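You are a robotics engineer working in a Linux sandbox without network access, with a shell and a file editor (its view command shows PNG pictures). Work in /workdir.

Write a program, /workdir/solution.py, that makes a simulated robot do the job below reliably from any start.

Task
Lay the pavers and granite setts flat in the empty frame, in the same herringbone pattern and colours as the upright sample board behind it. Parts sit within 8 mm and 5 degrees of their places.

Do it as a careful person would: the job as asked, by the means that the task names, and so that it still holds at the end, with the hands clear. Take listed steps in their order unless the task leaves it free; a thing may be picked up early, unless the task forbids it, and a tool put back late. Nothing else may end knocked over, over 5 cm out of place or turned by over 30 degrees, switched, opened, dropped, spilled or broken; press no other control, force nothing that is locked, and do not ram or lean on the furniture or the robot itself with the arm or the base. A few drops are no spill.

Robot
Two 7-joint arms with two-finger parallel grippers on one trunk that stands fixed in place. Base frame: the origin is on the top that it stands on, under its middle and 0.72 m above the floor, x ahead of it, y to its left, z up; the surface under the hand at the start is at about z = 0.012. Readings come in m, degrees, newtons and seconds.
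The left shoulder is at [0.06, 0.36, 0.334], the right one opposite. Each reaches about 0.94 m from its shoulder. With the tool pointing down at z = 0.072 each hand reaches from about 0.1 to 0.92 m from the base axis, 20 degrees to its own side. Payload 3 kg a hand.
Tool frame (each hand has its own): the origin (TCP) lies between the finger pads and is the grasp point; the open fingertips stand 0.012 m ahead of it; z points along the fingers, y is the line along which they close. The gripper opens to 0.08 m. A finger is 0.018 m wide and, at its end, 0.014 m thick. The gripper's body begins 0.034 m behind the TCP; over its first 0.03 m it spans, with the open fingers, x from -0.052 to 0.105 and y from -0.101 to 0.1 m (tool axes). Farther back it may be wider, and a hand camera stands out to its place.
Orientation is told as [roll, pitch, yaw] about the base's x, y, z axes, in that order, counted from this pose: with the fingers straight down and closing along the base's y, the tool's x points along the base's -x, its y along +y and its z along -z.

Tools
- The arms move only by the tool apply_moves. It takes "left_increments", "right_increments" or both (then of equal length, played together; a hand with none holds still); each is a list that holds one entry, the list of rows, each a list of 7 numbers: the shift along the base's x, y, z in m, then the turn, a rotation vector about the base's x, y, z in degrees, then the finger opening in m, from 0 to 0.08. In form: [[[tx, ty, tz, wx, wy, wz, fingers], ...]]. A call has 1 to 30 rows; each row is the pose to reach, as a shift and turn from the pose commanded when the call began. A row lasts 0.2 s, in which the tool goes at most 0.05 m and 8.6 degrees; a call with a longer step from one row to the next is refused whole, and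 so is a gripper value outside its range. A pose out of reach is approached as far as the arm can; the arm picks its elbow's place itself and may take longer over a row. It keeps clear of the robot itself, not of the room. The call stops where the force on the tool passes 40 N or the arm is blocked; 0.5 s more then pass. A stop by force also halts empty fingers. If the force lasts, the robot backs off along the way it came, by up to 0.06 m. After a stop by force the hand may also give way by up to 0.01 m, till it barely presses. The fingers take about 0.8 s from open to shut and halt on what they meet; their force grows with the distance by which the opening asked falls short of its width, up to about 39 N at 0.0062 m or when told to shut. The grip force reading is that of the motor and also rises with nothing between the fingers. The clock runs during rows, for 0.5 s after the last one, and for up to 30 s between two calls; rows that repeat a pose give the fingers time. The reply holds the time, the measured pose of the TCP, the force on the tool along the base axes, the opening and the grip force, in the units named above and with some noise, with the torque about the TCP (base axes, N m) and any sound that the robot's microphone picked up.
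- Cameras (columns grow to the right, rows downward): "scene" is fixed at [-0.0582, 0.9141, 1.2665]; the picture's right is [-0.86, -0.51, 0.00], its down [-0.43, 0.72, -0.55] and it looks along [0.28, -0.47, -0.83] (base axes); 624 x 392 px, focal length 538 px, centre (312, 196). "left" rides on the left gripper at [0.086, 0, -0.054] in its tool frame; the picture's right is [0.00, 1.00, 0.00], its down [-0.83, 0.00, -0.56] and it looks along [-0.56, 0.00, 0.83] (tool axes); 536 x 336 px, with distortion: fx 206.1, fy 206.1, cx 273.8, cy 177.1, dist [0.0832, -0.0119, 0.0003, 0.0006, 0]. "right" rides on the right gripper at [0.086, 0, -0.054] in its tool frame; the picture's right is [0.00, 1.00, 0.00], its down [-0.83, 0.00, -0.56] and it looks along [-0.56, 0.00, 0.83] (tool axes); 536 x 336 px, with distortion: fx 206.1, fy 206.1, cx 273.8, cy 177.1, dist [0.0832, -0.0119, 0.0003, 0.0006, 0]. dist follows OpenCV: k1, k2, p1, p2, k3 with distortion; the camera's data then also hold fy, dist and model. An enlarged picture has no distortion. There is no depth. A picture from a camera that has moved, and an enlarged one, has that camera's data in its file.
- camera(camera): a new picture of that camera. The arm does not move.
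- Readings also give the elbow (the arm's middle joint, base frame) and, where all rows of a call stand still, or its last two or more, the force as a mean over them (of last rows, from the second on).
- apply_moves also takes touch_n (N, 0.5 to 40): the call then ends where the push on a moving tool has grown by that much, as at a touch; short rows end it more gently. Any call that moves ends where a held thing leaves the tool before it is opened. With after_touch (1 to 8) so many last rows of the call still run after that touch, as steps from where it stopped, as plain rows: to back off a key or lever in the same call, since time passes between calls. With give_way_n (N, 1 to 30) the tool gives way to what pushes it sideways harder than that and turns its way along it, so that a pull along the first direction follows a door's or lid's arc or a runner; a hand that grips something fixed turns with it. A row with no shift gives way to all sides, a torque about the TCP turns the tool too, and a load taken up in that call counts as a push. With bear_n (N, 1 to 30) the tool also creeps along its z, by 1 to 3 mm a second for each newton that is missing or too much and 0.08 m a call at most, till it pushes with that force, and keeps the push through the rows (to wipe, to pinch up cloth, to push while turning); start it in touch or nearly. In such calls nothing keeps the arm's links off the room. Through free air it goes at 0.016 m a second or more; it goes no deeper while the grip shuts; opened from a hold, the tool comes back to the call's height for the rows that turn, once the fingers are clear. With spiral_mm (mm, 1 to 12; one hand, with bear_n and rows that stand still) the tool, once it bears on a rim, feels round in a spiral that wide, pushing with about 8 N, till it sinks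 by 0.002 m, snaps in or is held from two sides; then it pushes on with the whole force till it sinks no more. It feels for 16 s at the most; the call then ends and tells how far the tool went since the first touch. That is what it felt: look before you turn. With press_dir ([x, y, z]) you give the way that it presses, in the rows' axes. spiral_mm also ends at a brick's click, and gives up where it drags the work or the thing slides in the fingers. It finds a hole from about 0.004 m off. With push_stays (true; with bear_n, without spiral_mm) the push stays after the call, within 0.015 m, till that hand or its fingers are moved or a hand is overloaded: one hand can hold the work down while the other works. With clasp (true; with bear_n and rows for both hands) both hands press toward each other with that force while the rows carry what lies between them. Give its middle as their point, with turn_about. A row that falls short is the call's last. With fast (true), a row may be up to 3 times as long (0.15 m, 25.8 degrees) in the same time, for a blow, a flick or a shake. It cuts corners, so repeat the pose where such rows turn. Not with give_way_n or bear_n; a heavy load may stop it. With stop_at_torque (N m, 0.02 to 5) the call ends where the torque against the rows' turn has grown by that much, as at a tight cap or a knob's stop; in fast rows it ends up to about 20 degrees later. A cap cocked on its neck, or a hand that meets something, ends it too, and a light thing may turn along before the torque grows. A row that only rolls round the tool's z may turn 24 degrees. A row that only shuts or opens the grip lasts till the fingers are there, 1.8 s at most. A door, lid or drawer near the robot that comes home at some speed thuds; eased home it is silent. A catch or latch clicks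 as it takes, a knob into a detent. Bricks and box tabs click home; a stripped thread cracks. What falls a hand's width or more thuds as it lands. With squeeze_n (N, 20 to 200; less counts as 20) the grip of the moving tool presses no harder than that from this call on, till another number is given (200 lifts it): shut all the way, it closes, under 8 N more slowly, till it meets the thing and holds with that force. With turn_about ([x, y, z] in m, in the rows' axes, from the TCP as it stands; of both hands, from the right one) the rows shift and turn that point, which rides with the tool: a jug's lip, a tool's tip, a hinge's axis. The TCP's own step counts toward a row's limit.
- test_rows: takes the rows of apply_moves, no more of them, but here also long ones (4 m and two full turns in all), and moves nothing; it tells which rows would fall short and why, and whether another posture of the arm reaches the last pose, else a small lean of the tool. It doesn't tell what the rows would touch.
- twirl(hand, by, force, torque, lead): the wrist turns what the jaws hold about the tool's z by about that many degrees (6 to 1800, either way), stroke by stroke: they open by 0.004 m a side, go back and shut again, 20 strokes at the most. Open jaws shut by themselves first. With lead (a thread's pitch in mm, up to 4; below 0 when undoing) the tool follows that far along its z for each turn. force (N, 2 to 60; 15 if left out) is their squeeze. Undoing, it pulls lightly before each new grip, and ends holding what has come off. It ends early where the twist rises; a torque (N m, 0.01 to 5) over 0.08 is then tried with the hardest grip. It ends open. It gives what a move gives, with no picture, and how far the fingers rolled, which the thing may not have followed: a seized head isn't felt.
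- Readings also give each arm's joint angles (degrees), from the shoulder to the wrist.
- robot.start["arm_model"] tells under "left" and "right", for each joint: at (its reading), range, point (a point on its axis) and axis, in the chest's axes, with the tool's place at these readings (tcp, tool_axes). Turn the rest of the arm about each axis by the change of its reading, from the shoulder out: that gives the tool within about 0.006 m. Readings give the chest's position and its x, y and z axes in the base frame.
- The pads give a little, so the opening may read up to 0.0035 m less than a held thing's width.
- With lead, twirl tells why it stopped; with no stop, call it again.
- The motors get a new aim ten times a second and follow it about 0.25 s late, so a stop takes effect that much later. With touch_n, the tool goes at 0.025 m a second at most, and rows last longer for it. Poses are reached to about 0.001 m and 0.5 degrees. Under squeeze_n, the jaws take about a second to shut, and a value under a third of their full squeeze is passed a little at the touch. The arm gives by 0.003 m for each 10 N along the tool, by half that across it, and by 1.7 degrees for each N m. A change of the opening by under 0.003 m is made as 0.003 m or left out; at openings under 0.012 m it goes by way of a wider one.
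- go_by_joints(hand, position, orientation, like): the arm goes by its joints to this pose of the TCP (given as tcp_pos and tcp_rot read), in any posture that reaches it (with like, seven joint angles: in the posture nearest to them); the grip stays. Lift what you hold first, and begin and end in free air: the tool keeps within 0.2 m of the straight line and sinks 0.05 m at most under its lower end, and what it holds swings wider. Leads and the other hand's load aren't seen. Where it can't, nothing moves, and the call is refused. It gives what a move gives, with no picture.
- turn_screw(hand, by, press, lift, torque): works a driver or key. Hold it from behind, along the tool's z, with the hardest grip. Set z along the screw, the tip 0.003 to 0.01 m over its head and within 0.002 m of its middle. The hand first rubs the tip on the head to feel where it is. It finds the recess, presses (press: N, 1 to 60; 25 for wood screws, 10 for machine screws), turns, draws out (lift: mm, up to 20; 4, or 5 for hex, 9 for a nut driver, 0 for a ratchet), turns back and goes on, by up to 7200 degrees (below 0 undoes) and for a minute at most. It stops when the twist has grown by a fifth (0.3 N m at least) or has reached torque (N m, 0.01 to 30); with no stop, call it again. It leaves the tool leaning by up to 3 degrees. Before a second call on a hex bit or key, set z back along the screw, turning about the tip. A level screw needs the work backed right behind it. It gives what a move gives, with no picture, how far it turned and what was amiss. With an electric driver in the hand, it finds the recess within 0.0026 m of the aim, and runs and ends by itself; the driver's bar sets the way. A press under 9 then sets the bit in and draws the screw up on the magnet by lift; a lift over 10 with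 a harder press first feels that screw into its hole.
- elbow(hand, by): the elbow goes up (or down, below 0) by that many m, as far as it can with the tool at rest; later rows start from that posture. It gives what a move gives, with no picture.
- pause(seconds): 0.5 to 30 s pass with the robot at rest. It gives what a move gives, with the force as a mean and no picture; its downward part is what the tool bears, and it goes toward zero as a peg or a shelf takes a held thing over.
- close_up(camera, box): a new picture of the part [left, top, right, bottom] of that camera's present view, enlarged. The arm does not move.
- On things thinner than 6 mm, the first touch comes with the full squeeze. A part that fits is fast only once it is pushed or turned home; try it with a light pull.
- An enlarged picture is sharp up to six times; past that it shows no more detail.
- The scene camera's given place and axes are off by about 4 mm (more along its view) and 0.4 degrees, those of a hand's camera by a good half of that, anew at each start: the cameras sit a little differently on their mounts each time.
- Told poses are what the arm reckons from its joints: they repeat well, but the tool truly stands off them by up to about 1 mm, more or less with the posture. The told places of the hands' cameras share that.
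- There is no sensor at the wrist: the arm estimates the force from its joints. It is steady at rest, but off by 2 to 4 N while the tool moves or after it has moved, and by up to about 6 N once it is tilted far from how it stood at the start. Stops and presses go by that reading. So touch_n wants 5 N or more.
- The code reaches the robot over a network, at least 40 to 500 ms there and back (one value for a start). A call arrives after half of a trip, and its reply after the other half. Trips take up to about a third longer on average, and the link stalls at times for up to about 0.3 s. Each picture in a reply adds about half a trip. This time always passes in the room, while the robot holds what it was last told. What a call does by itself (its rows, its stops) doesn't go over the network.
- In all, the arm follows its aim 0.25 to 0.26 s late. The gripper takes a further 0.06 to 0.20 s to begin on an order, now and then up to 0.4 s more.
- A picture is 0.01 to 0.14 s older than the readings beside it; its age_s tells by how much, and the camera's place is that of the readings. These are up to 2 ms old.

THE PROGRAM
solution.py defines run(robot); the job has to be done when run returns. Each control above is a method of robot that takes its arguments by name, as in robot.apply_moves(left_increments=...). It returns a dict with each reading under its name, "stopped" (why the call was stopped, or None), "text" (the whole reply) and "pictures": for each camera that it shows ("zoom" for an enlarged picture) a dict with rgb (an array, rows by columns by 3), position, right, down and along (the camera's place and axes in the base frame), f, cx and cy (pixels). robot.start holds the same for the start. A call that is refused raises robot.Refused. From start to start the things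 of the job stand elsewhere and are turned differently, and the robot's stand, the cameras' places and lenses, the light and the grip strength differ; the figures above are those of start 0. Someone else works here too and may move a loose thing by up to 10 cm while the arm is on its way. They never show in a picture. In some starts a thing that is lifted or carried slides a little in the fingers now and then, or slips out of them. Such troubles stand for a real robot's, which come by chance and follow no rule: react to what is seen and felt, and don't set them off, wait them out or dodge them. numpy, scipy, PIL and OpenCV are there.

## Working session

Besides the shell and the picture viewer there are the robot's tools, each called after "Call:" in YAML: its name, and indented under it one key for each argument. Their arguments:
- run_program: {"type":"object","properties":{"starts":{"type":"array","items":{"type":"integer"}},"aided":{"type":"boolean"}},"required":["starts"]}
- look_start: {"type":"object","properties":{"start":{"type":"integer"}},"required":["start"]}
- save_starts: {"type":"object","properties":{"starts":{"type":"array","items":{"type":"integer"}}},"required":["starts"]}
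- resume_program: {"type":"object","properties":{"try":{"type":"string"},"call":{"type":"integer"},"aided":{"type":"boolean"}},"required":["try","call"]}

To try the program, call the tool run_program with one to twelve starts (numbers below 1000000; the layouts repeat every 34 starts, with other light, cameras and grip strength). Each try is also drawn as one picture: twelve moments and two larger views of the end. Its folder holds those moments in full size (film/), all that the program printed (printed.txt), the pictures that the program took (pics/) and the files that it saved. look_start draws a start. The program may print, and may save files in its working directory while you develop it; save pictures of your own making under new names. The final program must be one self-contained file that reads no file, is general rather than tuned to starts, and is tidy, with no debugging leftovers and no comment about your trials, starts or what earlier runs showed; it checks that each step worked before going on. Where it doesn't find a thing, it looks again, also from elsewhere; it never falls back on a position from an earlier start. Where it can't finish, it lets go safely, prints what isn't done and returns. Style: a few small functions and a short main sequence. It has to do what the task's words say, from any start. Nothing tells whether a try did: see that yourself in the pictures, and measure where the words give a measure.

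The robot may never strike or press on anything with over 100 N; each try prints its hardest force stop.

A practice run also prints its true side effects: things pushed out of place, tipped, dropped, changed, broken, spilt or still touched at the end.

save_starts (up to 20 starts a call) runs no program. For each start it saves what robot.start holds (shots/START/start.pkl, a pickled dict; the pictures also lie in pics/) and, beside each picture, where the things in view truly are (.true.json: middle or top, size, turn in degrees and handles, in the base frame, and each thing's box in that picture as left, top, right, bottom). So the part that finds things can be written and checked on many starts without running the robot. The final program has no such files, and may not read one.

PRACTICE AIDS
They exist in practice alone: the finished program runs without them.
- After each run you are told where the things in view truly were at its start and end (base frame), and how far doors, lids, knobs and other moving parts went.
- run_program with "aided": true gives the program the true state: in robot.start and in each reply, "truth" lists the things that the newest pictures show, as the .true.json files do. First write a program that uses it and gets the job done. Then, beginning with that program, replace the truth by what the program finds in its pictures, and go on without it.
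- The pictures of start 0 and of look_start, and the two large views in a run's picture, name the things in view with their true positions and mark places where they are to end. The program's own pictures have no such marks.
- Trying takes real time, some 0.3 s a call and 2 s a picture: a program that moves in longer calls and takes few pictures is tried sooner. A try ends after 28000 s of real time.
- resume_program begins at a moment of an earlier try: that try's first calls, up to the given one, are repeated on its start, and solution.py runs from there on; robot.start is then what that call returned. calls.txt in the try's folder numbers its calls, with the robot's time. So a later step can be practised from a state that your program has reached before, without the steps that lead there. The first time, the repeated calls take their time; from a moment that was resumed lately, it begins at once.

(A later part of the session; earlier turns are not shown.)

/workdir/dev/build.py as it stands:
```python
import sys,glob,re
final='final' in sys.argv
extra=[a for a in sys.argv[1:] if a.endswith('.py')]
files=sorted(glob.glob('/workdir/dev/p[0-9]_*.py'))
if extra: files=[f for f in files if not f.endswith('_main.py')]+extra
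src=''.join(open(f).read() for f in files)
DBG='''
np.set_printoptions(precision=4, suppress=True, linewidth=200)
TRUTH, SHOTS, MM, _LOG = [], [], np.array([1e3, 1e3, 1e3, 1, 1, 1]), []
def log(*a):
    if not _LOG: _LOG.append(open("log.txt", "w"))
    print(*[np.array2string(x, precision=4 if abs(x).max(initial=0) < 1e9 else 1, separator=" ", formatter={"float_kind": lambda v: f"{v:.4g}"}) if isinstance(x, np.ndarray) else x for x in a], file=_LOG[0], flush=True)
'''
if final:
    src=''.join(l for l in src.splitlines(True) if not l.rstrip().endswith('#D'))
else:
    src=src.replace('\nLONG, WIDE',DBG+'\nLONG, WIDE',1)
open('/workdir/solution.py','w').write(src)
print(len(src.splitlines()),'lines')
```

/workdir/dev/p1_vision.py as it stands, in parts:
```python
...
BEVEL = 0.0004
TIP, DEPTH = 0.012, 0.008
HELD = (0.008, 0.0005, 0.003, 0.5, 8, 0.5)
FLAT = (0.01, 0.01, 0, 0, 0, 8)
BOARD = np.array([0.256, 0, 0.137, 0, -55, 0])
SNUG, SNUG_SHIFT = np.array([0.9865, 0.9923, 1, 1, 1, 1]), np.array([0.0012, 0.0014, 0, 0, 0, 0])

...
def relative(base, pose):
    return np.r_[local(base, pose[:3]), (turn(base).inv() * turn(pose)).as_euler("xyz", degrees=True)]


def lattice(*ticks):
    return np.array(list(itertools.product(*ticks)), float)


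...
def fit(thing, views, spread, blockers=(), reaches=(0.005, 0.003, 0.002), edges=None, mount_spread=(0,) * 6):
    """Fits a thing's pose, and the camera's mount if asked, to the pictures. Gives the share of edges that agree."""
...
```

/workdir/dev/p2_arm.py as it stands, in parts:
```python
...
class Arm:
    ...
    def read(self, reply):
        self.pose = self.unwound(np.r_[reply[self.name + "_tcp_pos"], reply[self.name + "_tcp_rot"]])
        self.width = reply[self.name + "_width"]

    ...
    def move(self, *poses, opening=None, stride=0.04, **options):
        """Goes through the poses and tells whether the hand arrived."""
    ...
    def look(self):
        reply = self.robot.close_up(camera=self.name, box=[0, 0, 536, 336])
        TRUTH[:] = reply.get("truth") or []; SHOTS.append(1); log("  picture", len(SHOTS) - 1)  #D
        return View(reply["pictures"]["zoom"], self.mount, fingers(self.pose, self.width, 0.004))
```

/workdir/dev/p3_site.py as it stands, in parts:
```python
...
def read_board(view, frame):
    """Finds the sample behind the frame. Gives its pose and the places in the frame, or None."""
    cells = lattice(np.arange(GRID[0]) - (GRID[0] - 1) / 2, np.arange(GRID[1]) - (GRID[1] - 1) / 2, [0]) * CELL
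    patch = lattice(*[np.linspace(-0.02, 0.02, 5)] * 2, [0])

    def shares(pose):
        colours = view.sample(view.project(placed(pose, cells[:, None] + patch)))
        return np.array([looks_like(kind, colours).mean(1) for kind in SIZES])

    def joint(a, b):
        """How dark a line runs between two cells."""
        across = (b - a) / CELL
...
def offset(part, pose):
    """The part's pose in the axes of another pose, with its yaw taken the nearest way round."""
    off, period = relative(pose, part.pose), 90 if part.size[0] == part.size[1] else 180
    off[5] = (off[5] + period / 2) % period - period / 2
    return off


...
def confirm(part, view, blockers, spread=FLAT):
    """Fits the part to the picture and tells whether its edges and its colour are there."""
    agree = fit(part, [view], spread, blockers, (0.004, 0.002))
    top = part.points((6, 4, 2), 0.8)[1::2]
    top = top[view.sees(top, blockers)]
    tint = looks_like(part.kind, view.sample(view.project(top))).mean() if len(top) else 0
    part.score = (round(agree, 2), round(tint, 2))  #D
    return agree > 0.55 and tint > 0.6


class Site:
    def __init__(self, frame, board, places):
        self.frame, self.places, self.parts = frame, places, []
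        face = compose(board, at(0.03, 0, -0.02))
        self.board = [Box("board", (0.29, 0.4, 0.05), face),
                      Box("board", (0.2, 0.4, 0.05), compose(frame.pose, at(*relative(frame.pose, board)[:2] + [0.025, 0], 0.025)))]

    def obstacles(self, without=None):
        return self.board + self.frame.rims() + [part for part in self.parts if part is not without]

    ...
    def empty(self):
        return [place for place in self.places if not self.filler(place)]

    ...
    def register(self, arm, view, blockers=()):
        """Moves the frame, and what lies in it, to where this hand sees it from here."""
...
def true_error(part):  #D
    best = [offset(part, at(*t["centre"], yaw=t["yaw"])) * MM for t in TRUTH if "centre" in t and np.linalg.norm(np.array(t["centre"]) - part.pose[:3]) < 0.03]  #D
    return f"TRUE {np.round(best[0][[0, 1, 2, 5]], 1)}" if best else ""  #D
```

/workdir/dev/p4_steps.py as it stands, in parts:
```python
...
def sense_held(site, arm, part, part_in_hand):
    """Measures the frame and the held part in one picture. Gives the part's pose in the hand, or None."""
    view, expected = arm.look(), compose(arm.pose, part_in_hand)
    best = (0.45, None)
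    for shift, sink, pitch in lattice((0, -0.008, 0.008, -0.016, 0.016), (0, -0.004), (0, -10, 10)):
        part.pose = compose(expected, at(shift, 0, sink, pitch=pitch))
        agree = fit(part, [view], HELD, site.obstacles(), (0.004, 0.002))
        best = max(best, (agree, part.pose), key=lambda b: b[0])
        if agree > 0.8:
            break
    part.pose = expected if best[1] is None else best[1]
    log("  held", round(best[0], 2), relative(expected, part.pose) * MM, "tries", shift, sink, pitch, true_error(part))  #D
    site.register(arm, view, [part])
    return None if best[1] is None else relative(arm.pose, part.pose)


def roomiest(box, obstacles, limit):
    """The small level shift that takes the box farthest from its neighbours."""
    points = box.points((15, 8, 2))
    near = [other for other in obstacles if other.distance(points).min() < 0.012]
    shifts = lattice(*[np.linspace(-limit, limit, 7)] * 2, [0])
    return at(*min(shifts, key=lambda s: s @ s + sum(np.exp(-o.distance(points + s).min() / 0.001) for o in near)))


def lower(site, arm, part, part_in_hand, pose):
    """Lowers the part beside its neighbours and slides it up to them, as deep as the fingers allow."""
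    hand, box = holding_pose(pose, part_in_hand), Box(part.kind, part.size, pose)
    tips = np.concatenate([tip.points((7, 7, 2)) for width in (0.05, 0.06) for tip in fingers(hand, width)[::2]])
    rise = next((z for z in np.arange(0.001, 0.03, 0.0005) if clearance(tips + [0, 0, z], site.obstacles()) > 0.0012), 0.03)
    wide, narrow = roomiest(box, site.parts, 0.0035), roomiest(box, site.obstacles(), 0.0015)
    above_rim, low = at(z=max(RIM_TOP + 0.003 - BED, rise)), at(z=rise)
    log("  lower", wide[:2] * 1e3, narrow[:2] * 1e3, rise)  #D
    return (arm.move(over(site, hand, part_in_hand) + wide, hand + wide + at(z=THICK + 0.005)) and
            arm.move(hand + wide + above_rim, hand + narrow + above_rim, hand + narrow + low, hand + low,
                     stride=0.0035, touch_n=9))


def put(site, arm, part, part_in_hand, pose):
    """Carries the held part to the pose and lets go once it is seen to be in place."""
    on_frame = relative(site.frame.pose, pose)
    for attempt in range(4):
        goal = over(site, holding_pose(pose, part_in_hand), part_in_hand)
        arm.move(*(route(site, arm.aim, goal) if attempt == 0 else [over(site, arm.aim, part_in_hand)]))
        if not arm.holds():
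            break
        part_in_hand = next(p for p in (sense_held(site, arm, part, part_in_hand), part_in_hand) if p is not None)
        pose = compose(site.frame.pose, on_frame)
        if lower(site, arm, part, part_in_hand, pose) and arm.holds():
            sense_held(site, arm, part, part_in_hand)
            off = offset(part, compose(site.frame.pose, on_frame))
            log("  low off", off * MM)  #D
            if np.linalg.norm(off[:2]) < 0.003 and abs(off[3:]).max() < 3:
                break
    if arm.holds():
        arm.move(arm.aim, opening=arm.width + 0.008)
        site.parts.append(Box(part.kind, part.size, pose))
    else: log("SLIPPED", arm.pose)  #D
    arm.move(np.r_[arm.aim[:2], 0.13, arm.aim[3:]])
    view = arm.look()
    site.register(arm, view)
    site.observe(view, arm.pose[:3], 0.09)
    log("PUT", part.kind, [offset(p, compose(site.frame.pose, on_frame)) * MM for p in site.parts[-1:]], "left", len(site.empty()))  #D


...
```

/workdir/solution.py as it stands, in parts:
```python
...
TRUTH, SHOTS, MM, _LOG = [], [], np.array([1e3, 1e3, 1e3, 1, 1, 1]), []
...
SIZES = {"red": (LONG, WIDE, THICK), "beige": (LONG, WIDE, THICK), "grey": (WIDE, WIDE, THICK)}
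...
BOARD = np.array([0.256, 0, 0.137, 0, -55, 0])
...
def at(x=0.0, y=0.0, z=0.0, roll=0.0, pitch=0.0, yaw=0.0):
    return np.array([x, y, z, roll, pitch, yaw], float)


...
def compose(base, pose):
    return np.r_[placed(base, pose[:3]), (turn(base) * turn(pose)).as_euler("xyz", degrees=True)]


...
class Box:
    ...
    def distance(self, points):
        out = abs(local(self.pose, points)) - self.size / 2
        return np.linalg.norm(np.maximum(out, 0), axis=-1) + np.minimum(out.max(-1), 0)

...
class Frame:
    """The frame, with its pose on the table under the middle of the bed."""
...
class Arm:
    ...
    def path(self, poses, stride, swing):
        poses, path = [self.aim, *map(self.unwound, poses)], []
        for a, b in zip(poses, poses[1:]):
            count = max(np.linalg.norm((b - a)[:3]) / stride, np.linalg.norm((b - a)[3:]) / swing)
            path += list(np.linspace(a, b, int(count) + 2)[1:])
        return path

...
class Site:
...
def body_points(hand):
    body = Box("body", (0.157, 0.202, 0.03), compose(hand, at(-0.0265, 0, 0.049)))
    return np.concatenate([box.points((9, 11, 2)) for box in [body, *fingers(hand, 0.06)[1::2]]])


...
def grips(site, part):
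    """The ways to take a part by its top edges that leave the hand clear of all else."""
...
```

View /workdir/runs/008_start0/film.png

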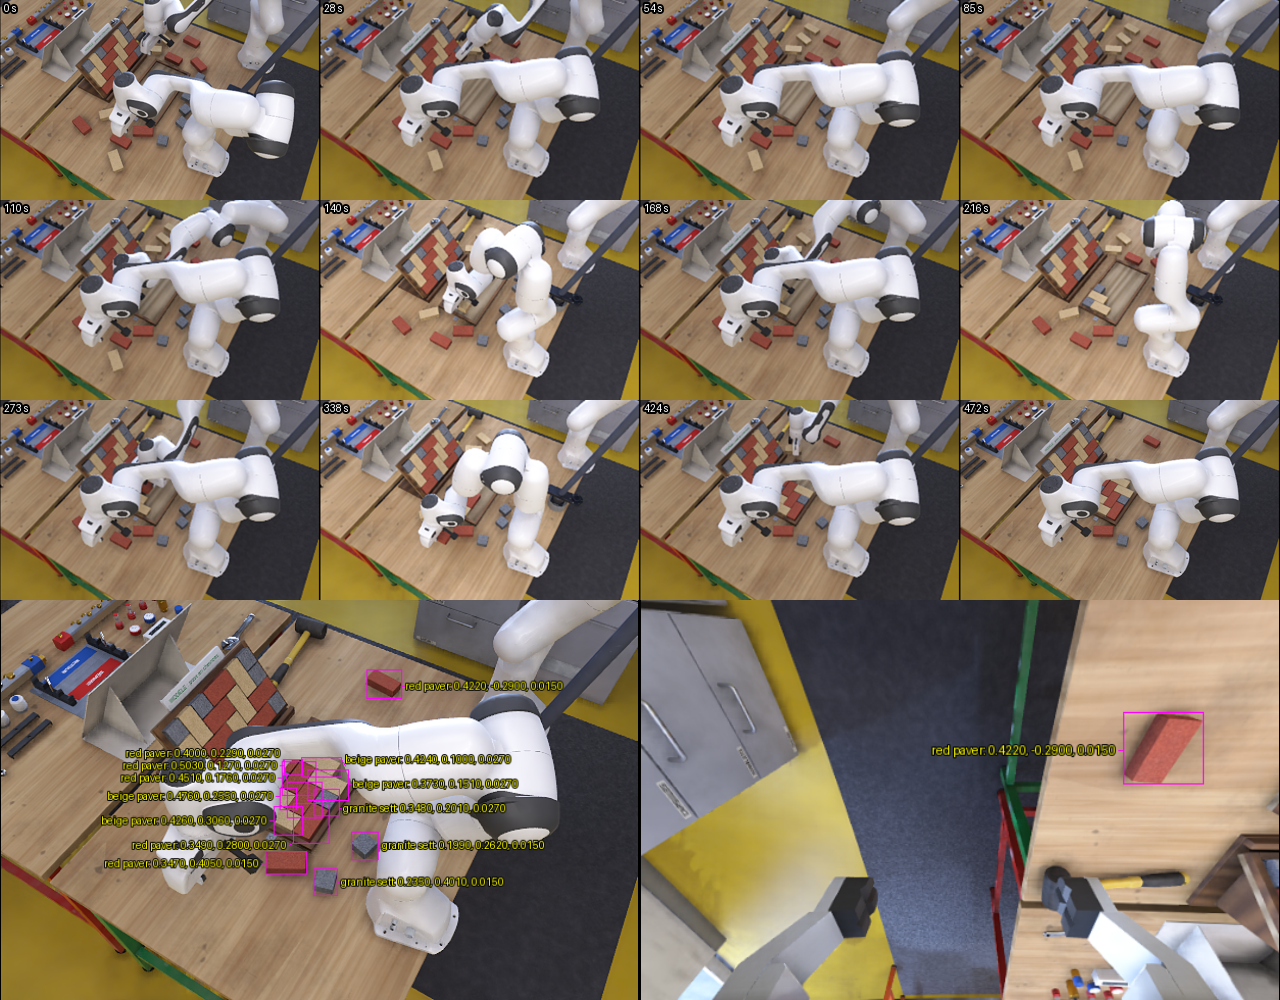

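```bash
cd /workdir && sed -i 's/np.float64//g' runs/008_start0/log.txt; grep -n "CHOOSE\|PUT\|held\|lower\|low off\|lost\|  new\|NO CH\|stopped\|SURVEY\|regis" runs/008_start0/log.txt | sed -n '46,200p' | cut -c1-200
```

```text
164:  lower [3.5 -3.5] [-1.5 -1.5] 0.009500000000000001
168:  held 0.85 [0.2382 -0.04912 0.1728 0.1274 0.01391 0.2523] tries 0.0 0.0 0.0 TRUE [ 0.2  0.1 -0.3  0.5]
169:  register [0.06585 2.777e-06 0 0 0 0.005352] 0.67 4
170:  low off [-0.3136 -0.3578 9.658 0.2219 -0.2151 0.4296]
174:  register [0.07429 -2.001e-05 0 0 0 -0.007435] 1.0 19
178:PUT beige [array([-2.336 , -0.2319, -0.    ,  0.    ,  0.    ,  0.3935])] left 14
181:CHOOSE left grey [0.2503 -0.04934 0.015 0 0 0.6563] grip [0 0 -0.019 0 0 0] 0.06 0.0 to [0.5032 0.2039 0.027 0 0 0.02831]
193:  held 0.9 [0.8069 0.05912 -1.12 -0.0537 -1.167 0.06292] tries 0.0 0.0 0.0 TRUE [ 1.9  0.2 -1.1 -0. ]
194:  register [-0.1849 6.841e-05 0 0 0 -0.01034] 1.0 13
195:  lower [3.5 -3.5] [-1.5 -1.5] 0.0085
199:  held 0.9 [0.024 -0.4668 -0.3285 0.06943 -0.4591 -0.0003757] tries 0.0 0.0 0.0 TRUE [ 2.2 -1.  -1.7 -0.1]
200:  register [-0.3634 0.0001146 0 0 0 -0.0237] 0.5 8
201:  low off [0.1083 -0.6804 8.34 0.1168 -0.6261 -0.003769]
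205:  register [0.1453 0.3581 0 0 0 0.04346] 1.0 17
208:PUT grey [array([-2.9605, -0.5022, -0.    ,  0.    ,  0.    , -0.7752])] left 13
209:CHOOSE left red [0.2989 -0.1358 0.015 0 0 -26.31] grip [0 0 -0.019 0 0 0] 0.06 0.0 to [0.5034 0.1248 0.027 0 0 -90.07]
219:  held 0.85 [1.062 0.5005 -0.9705 -0.005688 -0.7351 0.1984] tries 0.0 0.0 0.0 TRUE [ 1.6  0.8 -0.3  0.3]
220:  register [-0.1183 7.802e-05 0 0 0 -0.02088] 0.56 9
221:  lower [-2.333 -3.5] [-1.5 -1.5] 0.001
225:  held 1.0 [-3.091 -0.1376 1.216 -0.04052 -0.06933 0.04222] tries 0.0 0.0 0.0 TRUE [-1.8  0.9  0.4 -0.2]
226:  register [-0.1475 0.0005772 0 0 0 -0.01677] 0.33 3
227:  low off [-3.519 -0.2146 2.44 0.05701 0.09519 -0.03163]
230:  held 0.85 [0.116 -0.1338 -0.04112 -0.06056 0.0217 0.221] tries 0.0 0.0 0.0 TRUE [ 1.2  0.7 -1.3  0. ]
231:  register [0.09437 -1.548e-05 0 0 0 -0.001128] 0.56 9
232:  lower [-2.333 -3.5] [-1.5 -1.5] 0.001
236:  held 1.0 [-4.046 0.1085 1.571 -0.05282 -0.3211 -0.01107] tries 0.0 -0.004 0.0 TRUE [-2.5  1.1  0.4  0. ]
237:  register [0.07447 2.428e-06 0 0 0 0.00592] 0.17 3
238:  low off [-4.126 -0.2454 2.359 -0.01536 -0.1352 0.1133]
241:  held 0.85 [-0.1116 -0.01806 0.07219 -0.08826 -0.03612 0.05815] tries 0.0 0.0 0.0 TRUE [ 1.3  0.5 -1.3  0.1]
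242:  register [0.08984 -2.248e-05 0 0 0 -0.005543] 0.56 9
243:  lower [-2.333 -3.5] [-1.5 -1.5] 0.001
247:  held 1.0 [-4.148 0.4968 1.648 0.1304 -0.3523 0.009061] tries 0.0 0.0 0.0 TRUE [-2.8  1.2  0.6  0.1]
248:  register [0.822 0.0004736 0 0 0 0.05853] 0.33 3
249:  low off [-3.37 -0.9424 2.605 0.07984 -0.2025 0.1395]
252:  held 0.85 [-0.07839 -0.01608 0.1189 -0.05923 -0.004346 -0.01704] tries 0.0 0.0 0.0 TRUE [ 1.4  0.8 -0.4  0.1]
253:  register [-0.186 0.0001442 0 0 0 -0.02513] 0.56 9
254:  lower [-2.333 -3.5] [-1.5 -1.5] 0.001
258:  held 1.0 [-2.991 0.1745 0.9682 0.08014 -0.06049 -0.0173] tries 0.0 0.0 0.0 TRUE [-1.9  0.8  0.1  0. ]
259:  register [0.03425 2.53e-06 0 0 0 0.000932] 0.17 3
260:  low off [-3.57 -0.4694 2.142 -0.02975 0.08487 0.1535]
264:  register [0.2198 -0.008767 0 0 0 0.02457] 0.96 23
268:PUT red [array([-2.7588, -1.204 , -0.    ,  0.    ,  0.    , -0.5864])] left 12
270:CHOOSE right red [0.4521 -0.1031 0.015 0 0 -1.982] grip [0 0 -0.019 0 0 0] 0.06 0.0 to [0.4523 0.176 0.027 0 0 89.91]
280:  held 0.92 [0.4194 -0.1563 -0.3879 0.2371 0.4682 0.1609] tries 0.0 0.0 0.0 TRUE [ 1.3 -0.4 -0.3 -0.2]
281:  register [-0.1812 -3.871e-05 0 0 0 -0.01015] 0.86 14
282:  lower [-3.5 -3.5] [-1.5 -1.5] 0.009000000000000001
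286:  held 0.89 [-10.03 0.4856 0.6417 -0.1145 -5.363 -0.00778] tries -0.008 0.0 -10.0 TRUE [-8.1  0.9  0.6  0.2]
287:  register [0.4605 0.0001615 0 0 0 0.01355] 0.57 7
288:  low off [-10.23 1.219 9.603 -0.1782 -5.094 0.1074]
291:  held 0.85 [-0.005649 -0.1083 -0.4385 0.157 0.01949 0.004671] tries 0.0 0.0 0.0 TRUE [ 1.4 -0.2 -0.1  0.3]
292:  register [0.3247 0.000327 0 0 0 0.009699] 0.85 13
293:  lower [-3.5 -3.5] [-1.5 -1.5] 0.0085
297:  held 0.89 [-11.31 0.229 2.284 -0.1131 -4.261 0.01563] tries 0.0 -0.004 -10.0 TRUE [-9.8 -0.2  1.4  0.3]
298:  register [-0.01364 -2.64e-05 0 0 0 0.01059] 0.71 7
299:  low off [-11.9 -0.3464 10.42 -0.01916 -3.972 0.2254]
302:  held 0.83 [-0.1539 -0.005784 0.7286 0.1218 0.006066 -0.3839] tries 0.0 0.0 0.0 TRUE [ 1.4  0.2  0.4 -0.2]
303:  register [-0.05695 1.382e-05 0 0 0 0.07124] 1.0 13
304:  lower [-3.5 -3.5] [-1.5 -1.5] 0.009000000000000001
308:  held 0.83 [-2.038 0.1768 -8.551 -0.1637 -13.73 0.1294] tries 0.0 -0.004 -10.0 TRUE [-0.6  0.6 -8.4  0. ]
309:  register [0.4109 0.000194 0 0 0 0.01602] 0.86 7
310:  low off [-2.641 0.904 0.5611 -0.1487 -13.63 -0.04845]
313:  held 0.85 [-0.6624 -0.2643 0.42 0.1371 0.4556 -0.0943] tries 0.0 0.0 0.0 TRUE [ 1.4  0.   0.8 -0.8]
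314:  register [0.1792 0.0001384 0 0 0 0.007543] 0.85 13
315:  lower [-3.5 -3.5] [-1.5 -1.5] 0.009500000000000001
319:  held 0.85 [0.6369 0.213 -0.9161 -0.1227 -0.6374 0.7602] tries 0.0 0.0 0.0 TRUE [ 1.5 -0.1  0.3 -0.1]
320:  register [-0.06481 -4.86e-05 0 0 0 0.01404] 0.71 7
321:  low off [0.4211 -0.2705 8.316 -0.1696 -0.7879 0.891]
322:  right to [0.4513 0.1782 0.05517 -0.6543 -0.9492 90.36] 0.0579 err [0.4227 0.03433 0.02977 -0.1457 -0.2508 0.1375] w 0.0499 [-2.4, 1.0, 3.1] stopped in row 1 (right hand): the force on the tool p
325:  register [-0.2345 -0.0002562 0 0 0 0.04563] 1.0 18
332:PUT red [array([-2.1041,  1.9873,  0.    ,  0.    ,  0.    ,  0.55  ])] left 11
335:CHOOSE left red [0.6389 0.5362 0.015 0 0 -14.43] grip [0 0 -0.019 0 0 0] 0.06 0.0 to [0.4002 0.2296 0.027 0 0 -89.92]
345:  held 0.85 [1.467 0.5026 -0.5169 -0.06109 -0.5683 0.1115] tries 0.0 0.0 0.0 TRUE [ 1.5  1.1 -0.4  0. ]
346:  register [0.3222 1.069 0 0 0 -0.02083] 1.0 16
347:  lower [-3.5 -3.5] [-1.5 -1.5] 0.009000000000000001
351:  held 1.0 [-0.5356 -0.02716 0.8099 0.03512 0.3332 -0.06472] tries 0.0 0.0 0.0 TRUE [ 0.4  0.8  0.5 -0.5]
352:  register [0.09708 6.558e-05 0 0 0 0.02258] 0.67 9
353:  low off [-1.873 -0.1701 9.482 -0.025 0.1648 -0.3638]
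357:  register [-0.06482 0.3012 0 0 0 -0.002439] 1.0 24
361:PUT red [array([-2.3727, -1.0168,  0.    ,  0.    ,  0.    , -0.301 ])] left 10
362:CHOOSE left red [0.414 0.5043 0.015 0 0 0.8257] grip [0 0 -0.019 0 0 0] 0.06 0.0 to [0.3496 0.2797 0.027 0 0 -90.11]
372:  held 0.86 [2.085 0.2849 -0.6721 0.1509 -0.7165 0.2791] tries 0.0 0.0 0.0 TRUE [ 1.5 -0.1 -1.   0.1]
373:  register [0 0 0 0 0 0] 0.0 0
374:  lower [-3.5 -1.167] [-1.5 -1.5] 0.009000000000000001
378:  held 0.86 [-0.2055 0.1936 -0.04969 -0.06538 -0.1342 -0.2719] tries 0.0 0.0 0.0 TRUE [ 1.9  0.5 -0.9 -0.6]
379:  register [0 0 0 0 0 0] 0.0 0
380:  low off [0.35 -0.15 10.06 -0.311 -0.3499 -0.4749]
384:  register [1.055e-05 0.08069 0 0 0 -0.00521] 1.0 10
388:PUT red [array([ 0.4818, -0.2109,  0.    ,  0.    ,  0.    ,  0.5874])] left 9
390:CHOOSE right grey [0.2216 0.1853 0.015 0 0 -18.38] grip [0 0 -0.019 0 0 0] 0.06 0.0 to [0.3495 0.2021 0.027 0 0 -0.1176]
401:  held 0.9 [2.736 -0.1572 -2.003 -0.05075 -1.593 0.1374] tries 0.0 0.0 0.0 TRUE [ 2.1  0.7 -1.5  0.2]
402:  register [0.2247 0.0435 0 0 0 0.02932] 1.0 20
403:  lower [-3.5 -3.5] [-1.5 -1.5] 0.007500000000000001
407:  held 0.9 [-0.06878 -0.4743 0.1322 0.04395 -0.18 0.06764] tries 0.0 0.0 0.0 TRUE [ 1.5  0.3 -1.4  0.4]
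408:  register [0.1021 0.4451 0 0 0 0.06302] 1.0 12
409:  low off [0.1931 -1.901 7.561 -0.002956 -0.1729 0.3064]
413:  register [-0.08051 -0.2007 0 0 0 0.03232] 1.0 18
417:PUT grey [array([-1.2838, -2.5209,  0.    ,  0.    ,  0.    ,  0.6112])] left 8
418:CHOOSE right beige [0.5865 -0.2181 0.015 0 0 -18.15] grip [0 0 -0.019 0 0 0] 0.06 0.0 to [0.3748 0.152 0.027 0 0 0.06807]
424:  right to [0.5864 -0.218 0.034 0 0 -18.48] 0.060000000000000005 err [0.553 -0.1044 8.5 -0.1 -0.1 0.1801] w 0.0608 [-1.7, 0.9, 0.0] stopped in row 6 (right hand): the force on the tool changed by 
426:CHOOSE right beige [0.5864 -0.218 0.015 0 0 -18.48] grip [0 0 -0.019 0 0 0] 0.06 0.0 to [0.3748 0.152 0.027 0 0 0.06807]
429:  lost beige [0.5864 -0.218 0.015 0 0 -18.48] ((0.23), (0.42))
430:  new beige [0.625 -0.2894 0.015 0 0 -19.03] 0.54 ((1.0), (1.0)) TRUE [ 0.8  0.9  0.  -0. ]
431:CHOOSE right beige [0.625 -0.2894 0.015 0 0 -19.03] grip [0 0 -0.019 0 0 0] 0.06 0.0 to [0.3748 0.152 0.027 0 0 0.06807]
441:  held 0.92 [0.2796 0.01729 0.1939 -0.1229 -0.5608 0.2351] tries 0.0 0.0 0.0 TRUE [ 0.3  0.4 -0.1  0. ]
442:  register [-0.0001897 -0.255 0 0 0 -0.04677] 1.0 11
443:  lower [-3.5 -3.5] [-1.5 -1.5] 0.009500000000000001
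447:  held 0.83 [0.2682 -0.02507 -0.1179 -0.02105 -0.3363 0.1124] tries 0.0 0.0 0.0 TRUE [0.5 0.4 0.2 0.1]
448:  register [1.275e-05 0.153 0 0 0 -0.004475] 0.57 7
449:  low off [-0.4406 -1.03 9.175 0.05794 -0.3981 0.1138]
453:  register [-3.364e-05 -0.1924 0 0 0 -0.00612] 1.0 14
457:PUT beige [array([-1.9121, -1.0594, -0.    ,  0.    ,  0.    ,  0.4756])] left 7
458:CHOOSE right beige [0.5955 -0.1056 0.015 0 0 25.47] grip [0.024 0 -0.019 0 0 0] 0.06 0.8 to [0.4262 0.1005 0.027 0 0 0.02963]
468:  held 0.86 [3.834 -0.3188 0.9323 0.06368 -2.728 0.1048] tries 0.008 -0.004 -10.0 TRUE [ 3.4  0.4  0.1 -0.3]
469:  register [0.0002301 -0.3973 0 0 0 -0.01248] 1.0 13
470:  lower [-3.5 -3.5] [-1.5 -1.5] 0.009500000000000001
474:  held 0.85 [-3.068 0.2845 -0.5273 -0.04111 2.08 -0.06287] tries 0.0 0.0 0.0 TRUE [ 0.1  1.  -0.1 -0.3]
475:  register [0.1845 0.1673 0 0 0 -0.02378] 0.62 8
476:  low off [-3.305 -0.8592 8.93 -0.1722 2.252 -0.2654]
479:  held 0.93 [-1.543 0.1162 -0.5921 0.02801 0.9848 0.1871] tries 0.0 0.0 0.0 TRUE [ 1.5  0.6 -0.4 -0. ]
480:  register [5.976e-05 -0.2677 0 0 0 0.005262] 1.0 11
481:  lower [-3.5 -3.5] [-1.5 -1.5] 0.009500000000000001
485:  held 0.92 [-1.191 0.3075 0.09657 -0.0647 1.123 -0.1463] tries 0.0 0.0 0.0 TRUE [ 0.7  0.6 -0.1 -0.2]
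486:  register [0.175 0.4922 0 0 0 -0.02465] 0.75 8
487:  low off [-1.715 -0.5193 8.905 -0.07259 1.28 -0.1616]
491:  register [0.1778 -0.5633 0 0 0 -0.003996] 1.0 17
495:PUT beige [array([-2.1974,  0.1547, -0.    ,  0.    ,  0.    , -0.6249])] left 6
496:NO CHOICE [('red', array([ 0.4221, -0.2897,  0.015 ,  0.    ,  0.    , -6.5576])), ('grey', array([  0.2264,   0.0207,   0.015 ,   0.    ,   0.    , -19.2593])), ('grey', array([  0.1994,   0.2611
545:SURVEY [('red', 6), ('beige', 5), ('grey', 6)]
546:NO CHOICE [('red', array([ 0.4208, -0.2875,  0.015 ,  0.    ,  0.    , -6.9572])), ('grey', array([  0.2254,   0.0214,   0.015 ,   0.    ,   0.    , -19.4821])), ('grey', array([  0.1995,   0.2614
```

```bash
cd /workdir && sed -n '152,178p;441,457p' runs/008_start0/log.txt | cut -c1-230; sed -n '496p' runs/008_start0/log.txt; python3 -c "
import cv2,glob,numpy as np
f=sorted(glob.glob('runs/008_start0/pics/*zoom.png'))
print(len(f))
ims=[cv2.imread(f[i]) for i in (27,28,29,36,37,46)]
cv2.imwrite('tmp/m1.png',np.vstack([np.hstack(ims[i:i+3]) for i in (0,3)]))"
```

```text
  right to [0.5862 -0.3239 0.119 0 0 -9.917] 0.06 err [0.5022 -0.2988 -0.2 -0.1 0.1 -0.1828] w 0.0597 [-1.5, 2.7, 0.6] None 157.3
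  picture 26
  kept beige [0.5865 -0.2181 0.015 0 0 -18.15] ((0.86), (1.0)) [-0.31 0.06302 0.3158] TRUE [ 0.1  1.   0.  -0.2]
  kept beige [0.5862 -0.3238 0.015 0 0 -10.06] ((1.0), (1.0)) [0.05014 0.07145 -0.1402] TRUE [ 0.2  0.2  0.  -0.1]
  right to [0.5862 -0.3238 0.051 0 0 -10.06] 0.060000000000000005 err [0.05207 -0.07027 0.3 -0.1 0.1 -0.04263] w 0.0597 [-1.8, -0.6, 2.2] None 158.9
  right to [0.5862 -0.3238 0.034 0 0 -10.06] 0.060000000000000005 err [0.6521 -0.07027 0 -0.1 0 -0.04263] w 0.0597 [-0.6, -0.7, 2.1] None 160.9
  right to [0.5862 -0.3238 0.034 0 0 -10.06] 0 err [0.5521 -0.07027 0.1 -0.2 0 -0.04263] w 0.0499 [-0.6, -0.7, 2.1] None 162.6
  right to [0.5862 -0.3238 0.094 0 0 -10.06] 0 err [-0.4479 -0.4703 -0.2 -0.1 0.1 -0.04263] w 0.0499 [0.9, -0.7, -4.2] None 163.8
  right to [0.4779 0.2534 0.094 0 0 -0.1073] 0 err [0.2263 0.007127 0.2 -0.1 0.1 -0.09274] w 0.0499 [-1.5, -0.1, -2.8] None 168.4
  picture 27
  held 0.83 [0.02986 -0.109 -0.3169 0.09674 -1.029 -0.08167] tries 0.0 0.0 0.0 TRUE [ 0.1  0.3 -0.1 -0.3]
  register [-0.07516 -3.136e-05 0 0 0 0.02129] 1.0 13
  lower [3.5 -3.5] [-1.5 -1.5] 0.009500000000000001
  right to [0.4812 0.2522 0.08131 -0.09529 1.029 0.137] 0 err [0.4418 -0.05558 0.3859 0.1953 -0.2288 0.163] w 0.0499 [-1.1, 0.6, -1.8] None 169.9
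  right to [0.4777 0.2557 0.05581 -0.09529 1.029 0.137] 0 err [-0.4582 -0.3556 -0.01413 0.09529 -0.2288 0.163] w 0.0499 [-0.9, -0.6, -2.8] None 173.1
  picture 28
  held 0.85 [0.2382 -0.04912 0.1728 0.1274 0.01391 0.2523] tries 0.0 0.0 0.0 TRUE [ 0.2  0.1 -0.3  0.5]
  register [0.06585 2.777e-06 0 0 0 0.005352] 0.67 4
  low off [-0.3136 -0.3578 9.658 0.2219 -0.2151 0.4296]
  right to [0.4777 0.2557 0.05581 -0.09529 1.029 0.137] 0.0579 err [-0.2582 -0.3556 0.1859 -0.1047 0.1712 0.163] w 0.0577 [-0.8, 0.5, -0.2] None 174.5
  right to [0.4777 0.2557 0.13 -0.09529 1.029 0.137] 0.0579 err [0.7418 -0.2556 0.4 -0.1047 0.2712 0.163] w 0.0577 [-0.3, 0.4, -0.6] None 175.8
  picture 29
  register [0.07429 -2.001e-05 0 0 0 -0.007435] 1.0 19
  kept grey [0.5005 0.3066 0.027 0 0 0.2803] ((0.9), (1.0)) [0.5631 -0.07105 0.3376] TRUE [ 1.5 -1.6 -0.   0.3]
  kept beige [0.4252 0.306 0.027 0 0 0.8537] ((1.0), (1.0)) [0.05723 -0.8633 0.3513] TRUE [-0.8  1.   0.   0.9]
  kept beige [0.4752 0.2553 0.027 0 0 0.4218] ((1.0), (1.0)) [-2.166 -0.2475 0.3775] TRUE [ 0.2  0.3 -0.   0.4]
PUT beige [array([-2.336 , -0.2319, -0.    ,  0.    ,  0.    ,  0.3935])] left 14
  held 0.92 [0.2796 0.01729 0.1939 -0.1229 -0.5608 0.2351] tries 0.0 0.0 0.0 TRUE [ 0.3  0.4 -0.1  0. ]
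  register [-0.0001897 -0.255 0 0 0 -0.04677] 1.0 11
  lower [-3.5 -3.5] [-1.5 -1.5] 0.009500000000000001
  right to [0.3713 0.1485 0.08081 0.1206 0.5613 -0.2449] 0 err [-0.5296 -0.3606 -0.2079 0.07937 -0.06128 0.04491] w 0.0499 [-0.6, 1.5, -2.3] None 408.6
  right to [0.3748 0.152 0.05531 0.1206 0.5613 -0.2449] 0 err [-0.7296 -0.6606 -0.2079 0.07937 -0.06128 0.04491] w 0.0499 [-2.1, 1.2, -2.1] None 411.6
  picture 70
  held 0.83 [0.2682 -0.02507 -0.1179 -0.02105 -0.3363 0.1124] tries 0.0 0.0 0.0 TRUE [0.5 0.4 0.2 0.1]
  register [1.275e-05 0.153 0 0 0 -0.004475] 0.57 7
  low off [-0.4406 -1.03 9.175 0.05794 -0.3981 0.1138]
  right to [0.3748 0.152 0.05531 0.1206 0.5613 -0.2449] 0.0579 err [-0.5296 -0.2606 -0.5079 0.07937 -0.06128 -0.4551] w 0.0577 [-0.7, -0.6, 1.0] None 413.0
  right to [0.3748 0.152 0.13 0.1206 0.5613 -0.2449] 0.0579 err [-0.02958 -0.8606 0 0.07937 -0.06128 -0.4551] w 0.0577 [-1.0, 1.2, -0.4] None 414.2
  picture 71
  register [-3.364e-05 -0.1924 0 0 0 -0.00612] 1.0 14
  kept red [0.4 0.2298 0.027 0 0 -91.24] ((0.88), (1.0)) [-0.2404 0.5225 0.09644] TRUE [-0.8  0.  -0.  -1.2]
  kept grey [0.3481 0.2004 0.027 0 0 0.2977] ((0.75), (1.0)) [0.1024 -0.7474 -0.3432] TRUE [ 0.1 -0.6 -0.   0.3]
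  kept beige [0.373 0.151 0.027 0 0 0.5053] ((1.0), (1.0)) [-1.913 -0.6893 0.5179] TRUE [ 0.   1.  -0.  -0.5]
PUT beige [array([-1.9121, -1.0594, -0.    ,  0.    ,  0.    ,  0.4756])] left 7
NO CHOICE [('red', array([ 0.4221, -0.2897,  0.015 ,  0.    ,  0.    , -6.5576])), ('grey', array([  0.2264,   0.0207,   0.015 ,   0.    ,   0.    , -19.2593])), ('grey', array([  0.1994,   0.2611,   0.015 ,   0.    ,   0.    , -14.378 ])), ('beige', array([ 0.557 ,  0.4089,  0.015 ,  0.    ,  0.    , 46.5959])), ('red', array([ 0.3465,  0.4042,  0.015 ,  0.    ,  0.    , 29.7089])), ('grey', array([ 0.2355,  0.3998,  0.015 ,  0.    ,  0.    , 16.8909]))] ['beige']
84
```

View /workdir/tmp/m1.png

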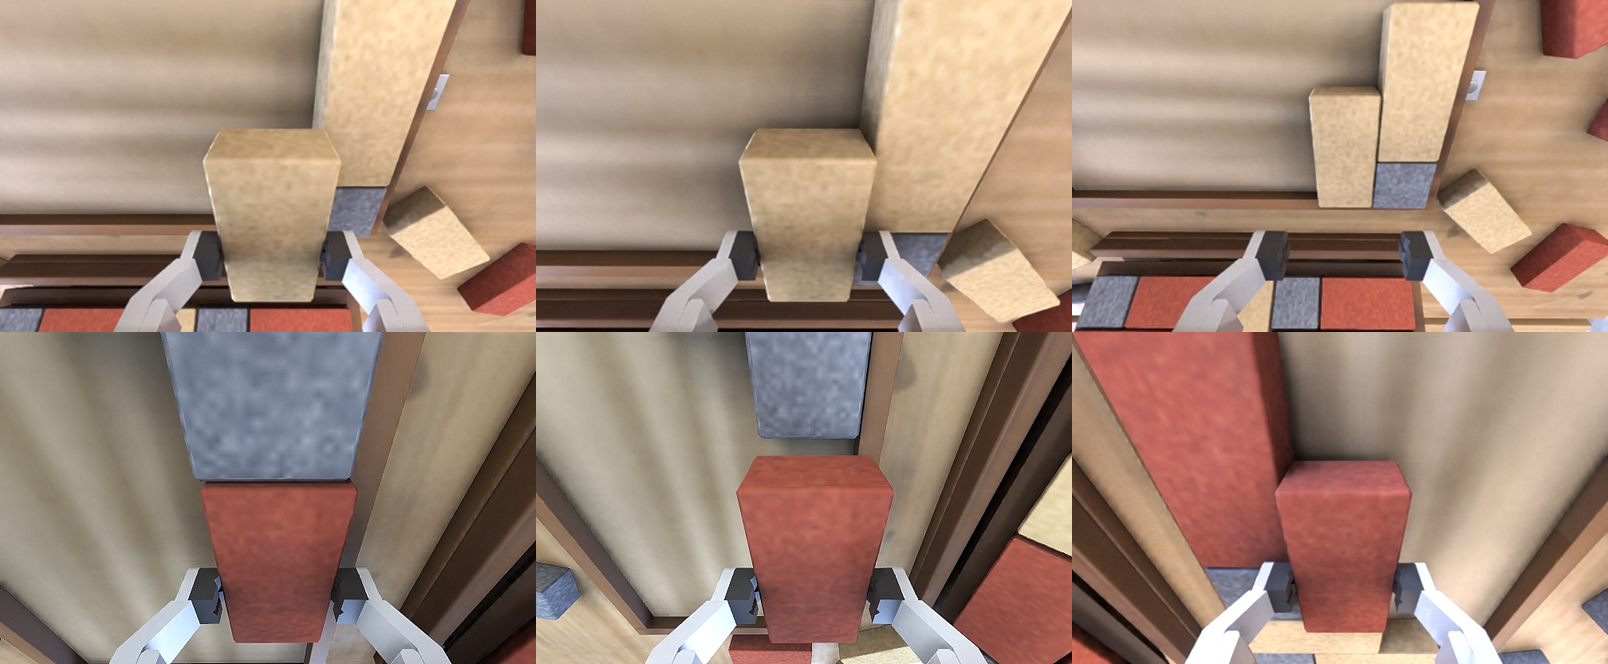

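```bash
cd /workdir
sed -n '319,324p' runs/008_start0/log.txt | cut -c1-330; cat > tmp/t5.py <<'E'
import sys; sys.path[:0]=['tmp','.']
from solution import *
import solution
solution._LOG.append(sys.stdout)
fr=Frame(at(.425,.15));site=Site(fr,compose(fr.pose,BOARD-at(.004)),[])
p=Box('beige',SIZES['beige'],at(.557,.409,.015,yaw=46.6));site.parts=[p]
for g in grips(site,p): print(g.cost,g.hand,g.opening)
for along in (0,-.012,-.024):
  for tilt in (0,-15):
    hand=compose(p.pose,at(along,0,.019,pitch=tilt));print(along,tilt,[b.distance(body_points(hand)).min() for b in site.board])
E
python3 tmp/t5.py; python3 -c "
import cv2,glob,numpy as np
f=sorted(glob.glob('runs/008_start0/pics/*zoom.png'))
ims=[cv2.imread(f[i]) for i in (5,13,10,14)]
cv2.imwrite('tmp/m1.png',cv2.resize(np.vstack([np.hstack(ims[i:i+2]) for i in (0,2)]),None,fx=1.4,fy=1.4,interpolation=cv2.INTER_CUBIC))"
```

```text
  held 0.85 [0.6369 0.213 -0.9161 -0.1227 -0.6374 0.7602] tries 0.0 0.0 0.0 TRUE [ 1.5 -0.1  0.3 -0.1]
  register [-0.06481 -4.86e-05 0 0 0 0.01404] 0.71 7
  low off [0.4211 -0.2705 8.316 -0.1696 -0.7879 0.891]
  right to [0.4513 0.1782 0.05517 -0.6543 -0.9492 90.36] 0.0579 err [0.4227 0.03433 0.02977 -0.1457 -0.2508 0.1375] w 0.0499 [-2.4, 1.0, 3.1] stopped in row 1 (right hand): the force on the tool passed its limit at 40 N (the readings are from after the stop); the commanded pose is now the measured one 295.6
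  right to [0.4517 0.1782 0.13 -0.8 -1.2 90.5] 0.0579 err [0 -0.7 -0.3 0 0 0] w 0.0577 [-0.9, 0.7, -0.2] None 296.8
  picture 53
0 0 [np.float64(-0.002521766294864388), np.float64(0.00928265729132714)]
0 -15 [np.float64(-0.007141690250983608), np.float64(0.009264170259338747)]
-0.012 0 [np.float64(-0.006813338480356059), np.float64(0.009234164346926641)]
-0.012 -15 [np.float64(-0.0027871478429666308), np.float64(0.009249492040897402)]
-0.024 0 [np.float64(-0.00431077572186489), np.float64(0.009293646000568073)]
-0.024 -15 [np.float64(-0.001389565315695302), np.float64(0.009873803954370812)]
```

View /workdir/tmp/m1.png

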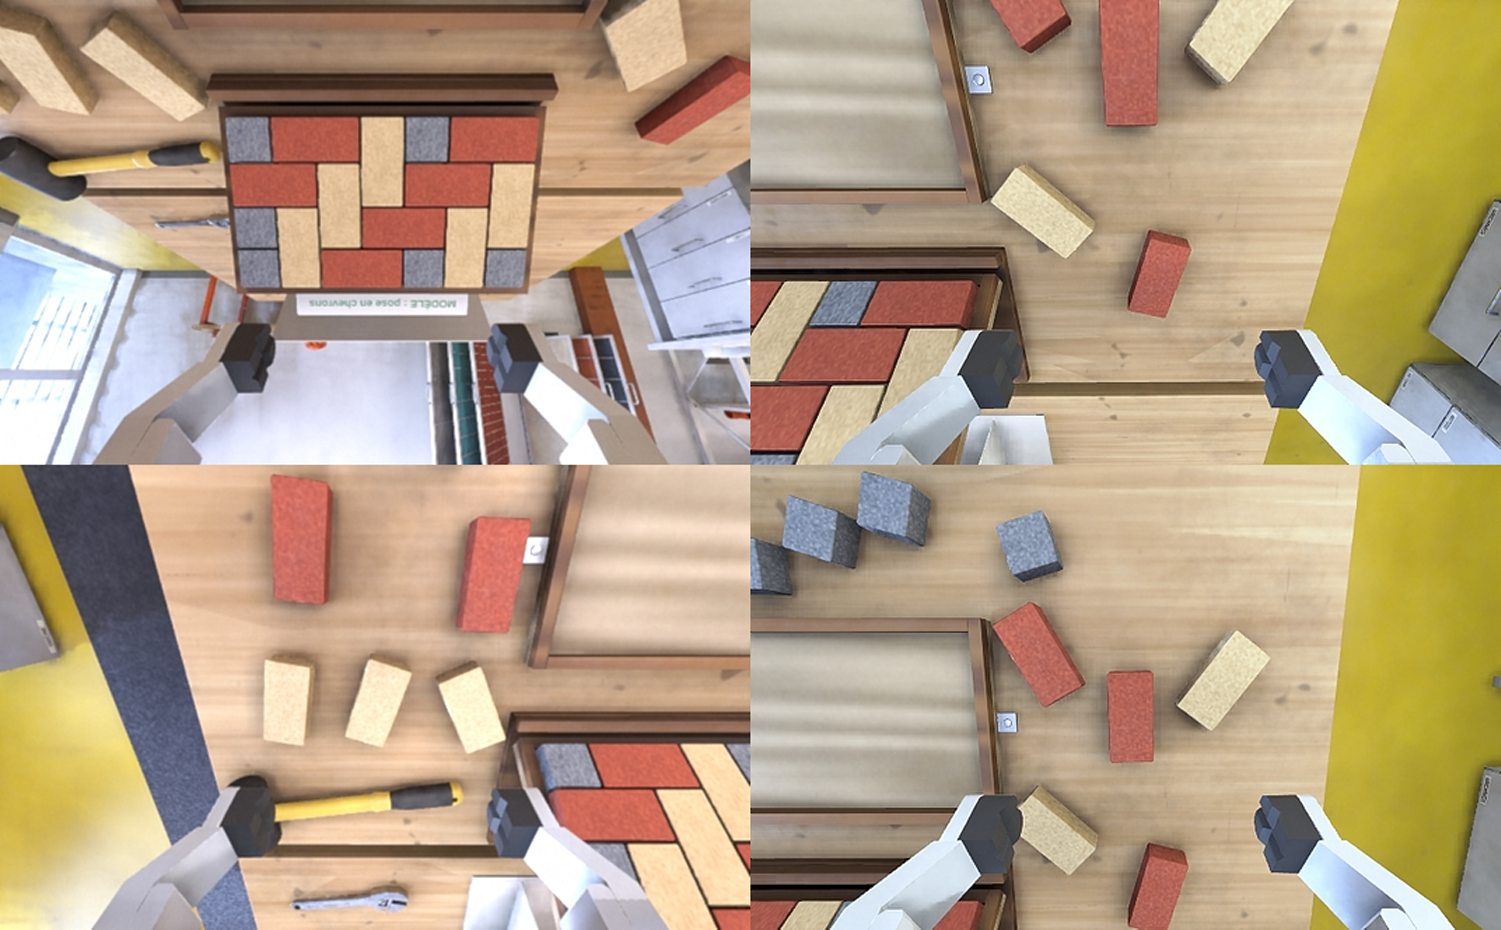

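```bash
cd /workdir && python3 - <<'E'
import re
def sub(p,a,b):
    s=open(p).read(); assert a in s,(p,a); open(p,'w').write(s.replace(a,b))
sub('dev/p1_vision.py',"TIP, DEPTH = 0.012, 0.008\nHELD = (0.008, 0.0005, 0.003, 0.5, 8, 0.5)\n","TIP, DEPTH = 0.0125, 0.008\nHELD, SLID = (0.002, 0.0003, 0.0001, 0, 0.05, 0.2), (0.008, 0.0003, 0.002, 0, 8, 0.2)\n")
sub('dev/p1_vision.py',"np.array([0.9865, 0.9923, 1, 1, 1, 1]), np.array([0.0012, 0.0014, 0, 0, 0, 0])","np.array([0.9865, 0.9923, 1, 1, 1, 1]), np.array([0.001, 0.0014, 0, 0, 0, 0])")
sub('dev/p3_site.py',"np.linspace(-0.02, 0.02, 5)","np.linspace(-0.0235, 0.0235, 7)")
sub('dev/p3_site.py',"face = compose(board, at(0.03, 0, -0.02))","face = compose(board, at(0.037, 0, -0.025))")
sub('dev/p3_site.py','Box("board", (0.29, 0.4, 0.05), face)','Box("board", (0.29, 0.396, 0.05), face)')
sub('dev/p3_site.py',"part.score = (round(agree, 2), round(tint, 2))","part.score = f'{agree:.2f},{tint:.2f}'")
sub('dev/p3_site.py','''    best = [offset(part, at(*t["centre"], yaw=t["yaw"])) * MM for t in TRUTH if "centre" in t and np.linalg.norm(np.array(t["centre"]) - part.pose[:3]) < 0.03]  #D
    return f"TRUE {np.round(best[0][[0, 1, 2, 5]], 1)}" if best else ""  #D''','''    best = [(np.r_[(part.pose[:3] - t["centre"]) * 1e3, offset(part, at(yaw=t["yaw"]))[5]], t["tilt"]) for t in TRUTH if "tilt" in t and np.linalg.norm(np.array(t["centre"]) - part.pose[:3]) < 0.03]  #D
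    return f"TRUE {np.round(best[0][0], 1)} t{best[0][1]}" if best else ""  #D''')
s=open('dev/p4_steps.py').read()
a=s.index("    best = (0.45, None)");b=s.index("def roomiest")
s=s[:a]+'''    part.pose = expected
    agree, slid = fit(part, [view], HELD, site.obstacles(), (0.002, 0.0015)), False
    log("  held", round(agree, 2), relative(expected, part.pose) * MM, true_error(part))  #D
    best = (agree + 0.15, part.pose)
    for shift, sink, pitch in lattice((0, -0.008, 0.008, -0.016, 0.016), (0, -0.004), (0, -10, 10)) if agree < 0.7 else []:
        part.pose = compose(expected, at(shift, 0, sink, pitch=pitch))
        best = max(best, (fit(part, [view], SLID, site.obstacles(), (0.004, 0.002)), part.pose), key=lambda b: b[0])
    part.pose = best[1]
    if agree < 0.7: log("  SLID?", round(best[0], 2), relative(expected, part.pose) * MM, true_error(part))  #D
    site.register(arm, view, [part])
    return relative(arm.pose, part.pose)


'''+s[b:]
s=s.replace("part_in_hand = next(p for p in (sense_held(site, arm, part, part_in_hand), part_in_hand) if p is not None)","part_in_hand = sense_held(site, arm, part, part_in_hand)")
s=s.replace("site.obstacles()) > 0.0012), 0.03)","site.obstacles()) > 0.0015), 0.03)")
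s=s.replace('''log("PUT", part.kind, [offset(p, compose(site.frame.pose, on_frame)) * MM for p in site.parts[-1:]], "left", len(site.empty()))''','''log("PUT", part.kind, offset(site.parts[-1], compose(site.frame.pose, on_frame)) * MM, "left", len(site.empty()))''')
s=s.replace('''    else: log("SLIPPED", arm.pose)  #D''','''    else: log("SLIPPED", arm.pose); slip_pictures(site, arm)  #D''')
s=s.replace('''def put(site''','''def slip_pictures(site, arm):  #D
    p = arm.aim.copy()  #D
    for q in (at(*p[:2], 0.17), at(*p[:2], 0.17, yaw=-90 * arm.side)):  #D
        q[0] = min(q[0], 0.5); arm.move(q, opening=0.08); arm.look()  #D
        log("SLIPTRUTH", [(t["name"], t["centre"], t["yaw"], t["tilt"]) for t in TRUTH if "tilt" in t and np.linalg.norm(np.array(t["centre"][:2]) - p[:2]) < 0.13 and (t["tilt"] or all(np.linalg.norm(b.pose[:3] - t["centre"]) > 0.01 for b in site.parts))])  #D


def put(site''')
open('dev/p4_steps.py','w').write(s)
sub('dev/p2_arm.py','''        TRUTH[:] = reply.get("truth") or []; SHOTS.append(1); log("  picture", len(SHOTS) - 1)  #D''','''        TRUTH[:] = reply.get("truth") or []; dump(self, reply); log("  picture", len(SHOTS) - 1)  #D''')
sub('dev/p3_site.py',"        self.frame, self.places, self.parts = frame, places, []\n","        self.frame, self.places, self.parts = frame, places, []\n        SITE[:] = [self]  #D\n")
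s=open('dev/build.py').read()
s=s.replace("def log(*a):",'''SITE, HELDP = [], []
def dump(arm, reply):
    import pickle, sys
    s = SITE[0] if SITE else None
    fr = sys._getframe(2)
    d = dict(hand=arm.name, pose=arm.pose, width=arm.width, mount=arm.mount.copy(), truth=list(TRUTH), by=fr.f_code.co_name, frame_pose=arm.frame_pose,
             parts=[(p.kind, p.size, p.pose) for p in s.parts] if s else [], board=[(p.kind, p.size, p.pose) for p in s.board] if s else [],
             in_hand=fr.f_locals.get("part_in_hand"), kind=getattr(fr.f_locals.get("part"), "kind", None))
    SHOTS.append(d)
    with open("dump.pkl", "ab") as f: pickle.dump(d, f)
def log(*a):''').replace('''f"{v:.4g}"''','''f"{round(v, 4):.4g}"''')
open('dev/build.py','w').write(s)
E
python3 dev/build.py && python3 tmp/t5.py | head -5
```

```text
732 lines
3.3 [  0.5405   0.3916   0.0341   0.     -15.      46.6   ] 0.060000000000000005
4.8 [ 0.5735  0.4264  0.0328 -0.     30.     46.6   ] 0.060000000000000005
5.6 [ 0.5735  0.4264  0.0319  0.     38.     46.6   ] 0.060000000000000005
4.8 [   0.5405    0.3916    0.0328    0.       30.     -133.4   ] 0.060000000000000005
0 0 [np.float64(0.0008679884636331736), np.float64(0.00928265729132714)]
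```

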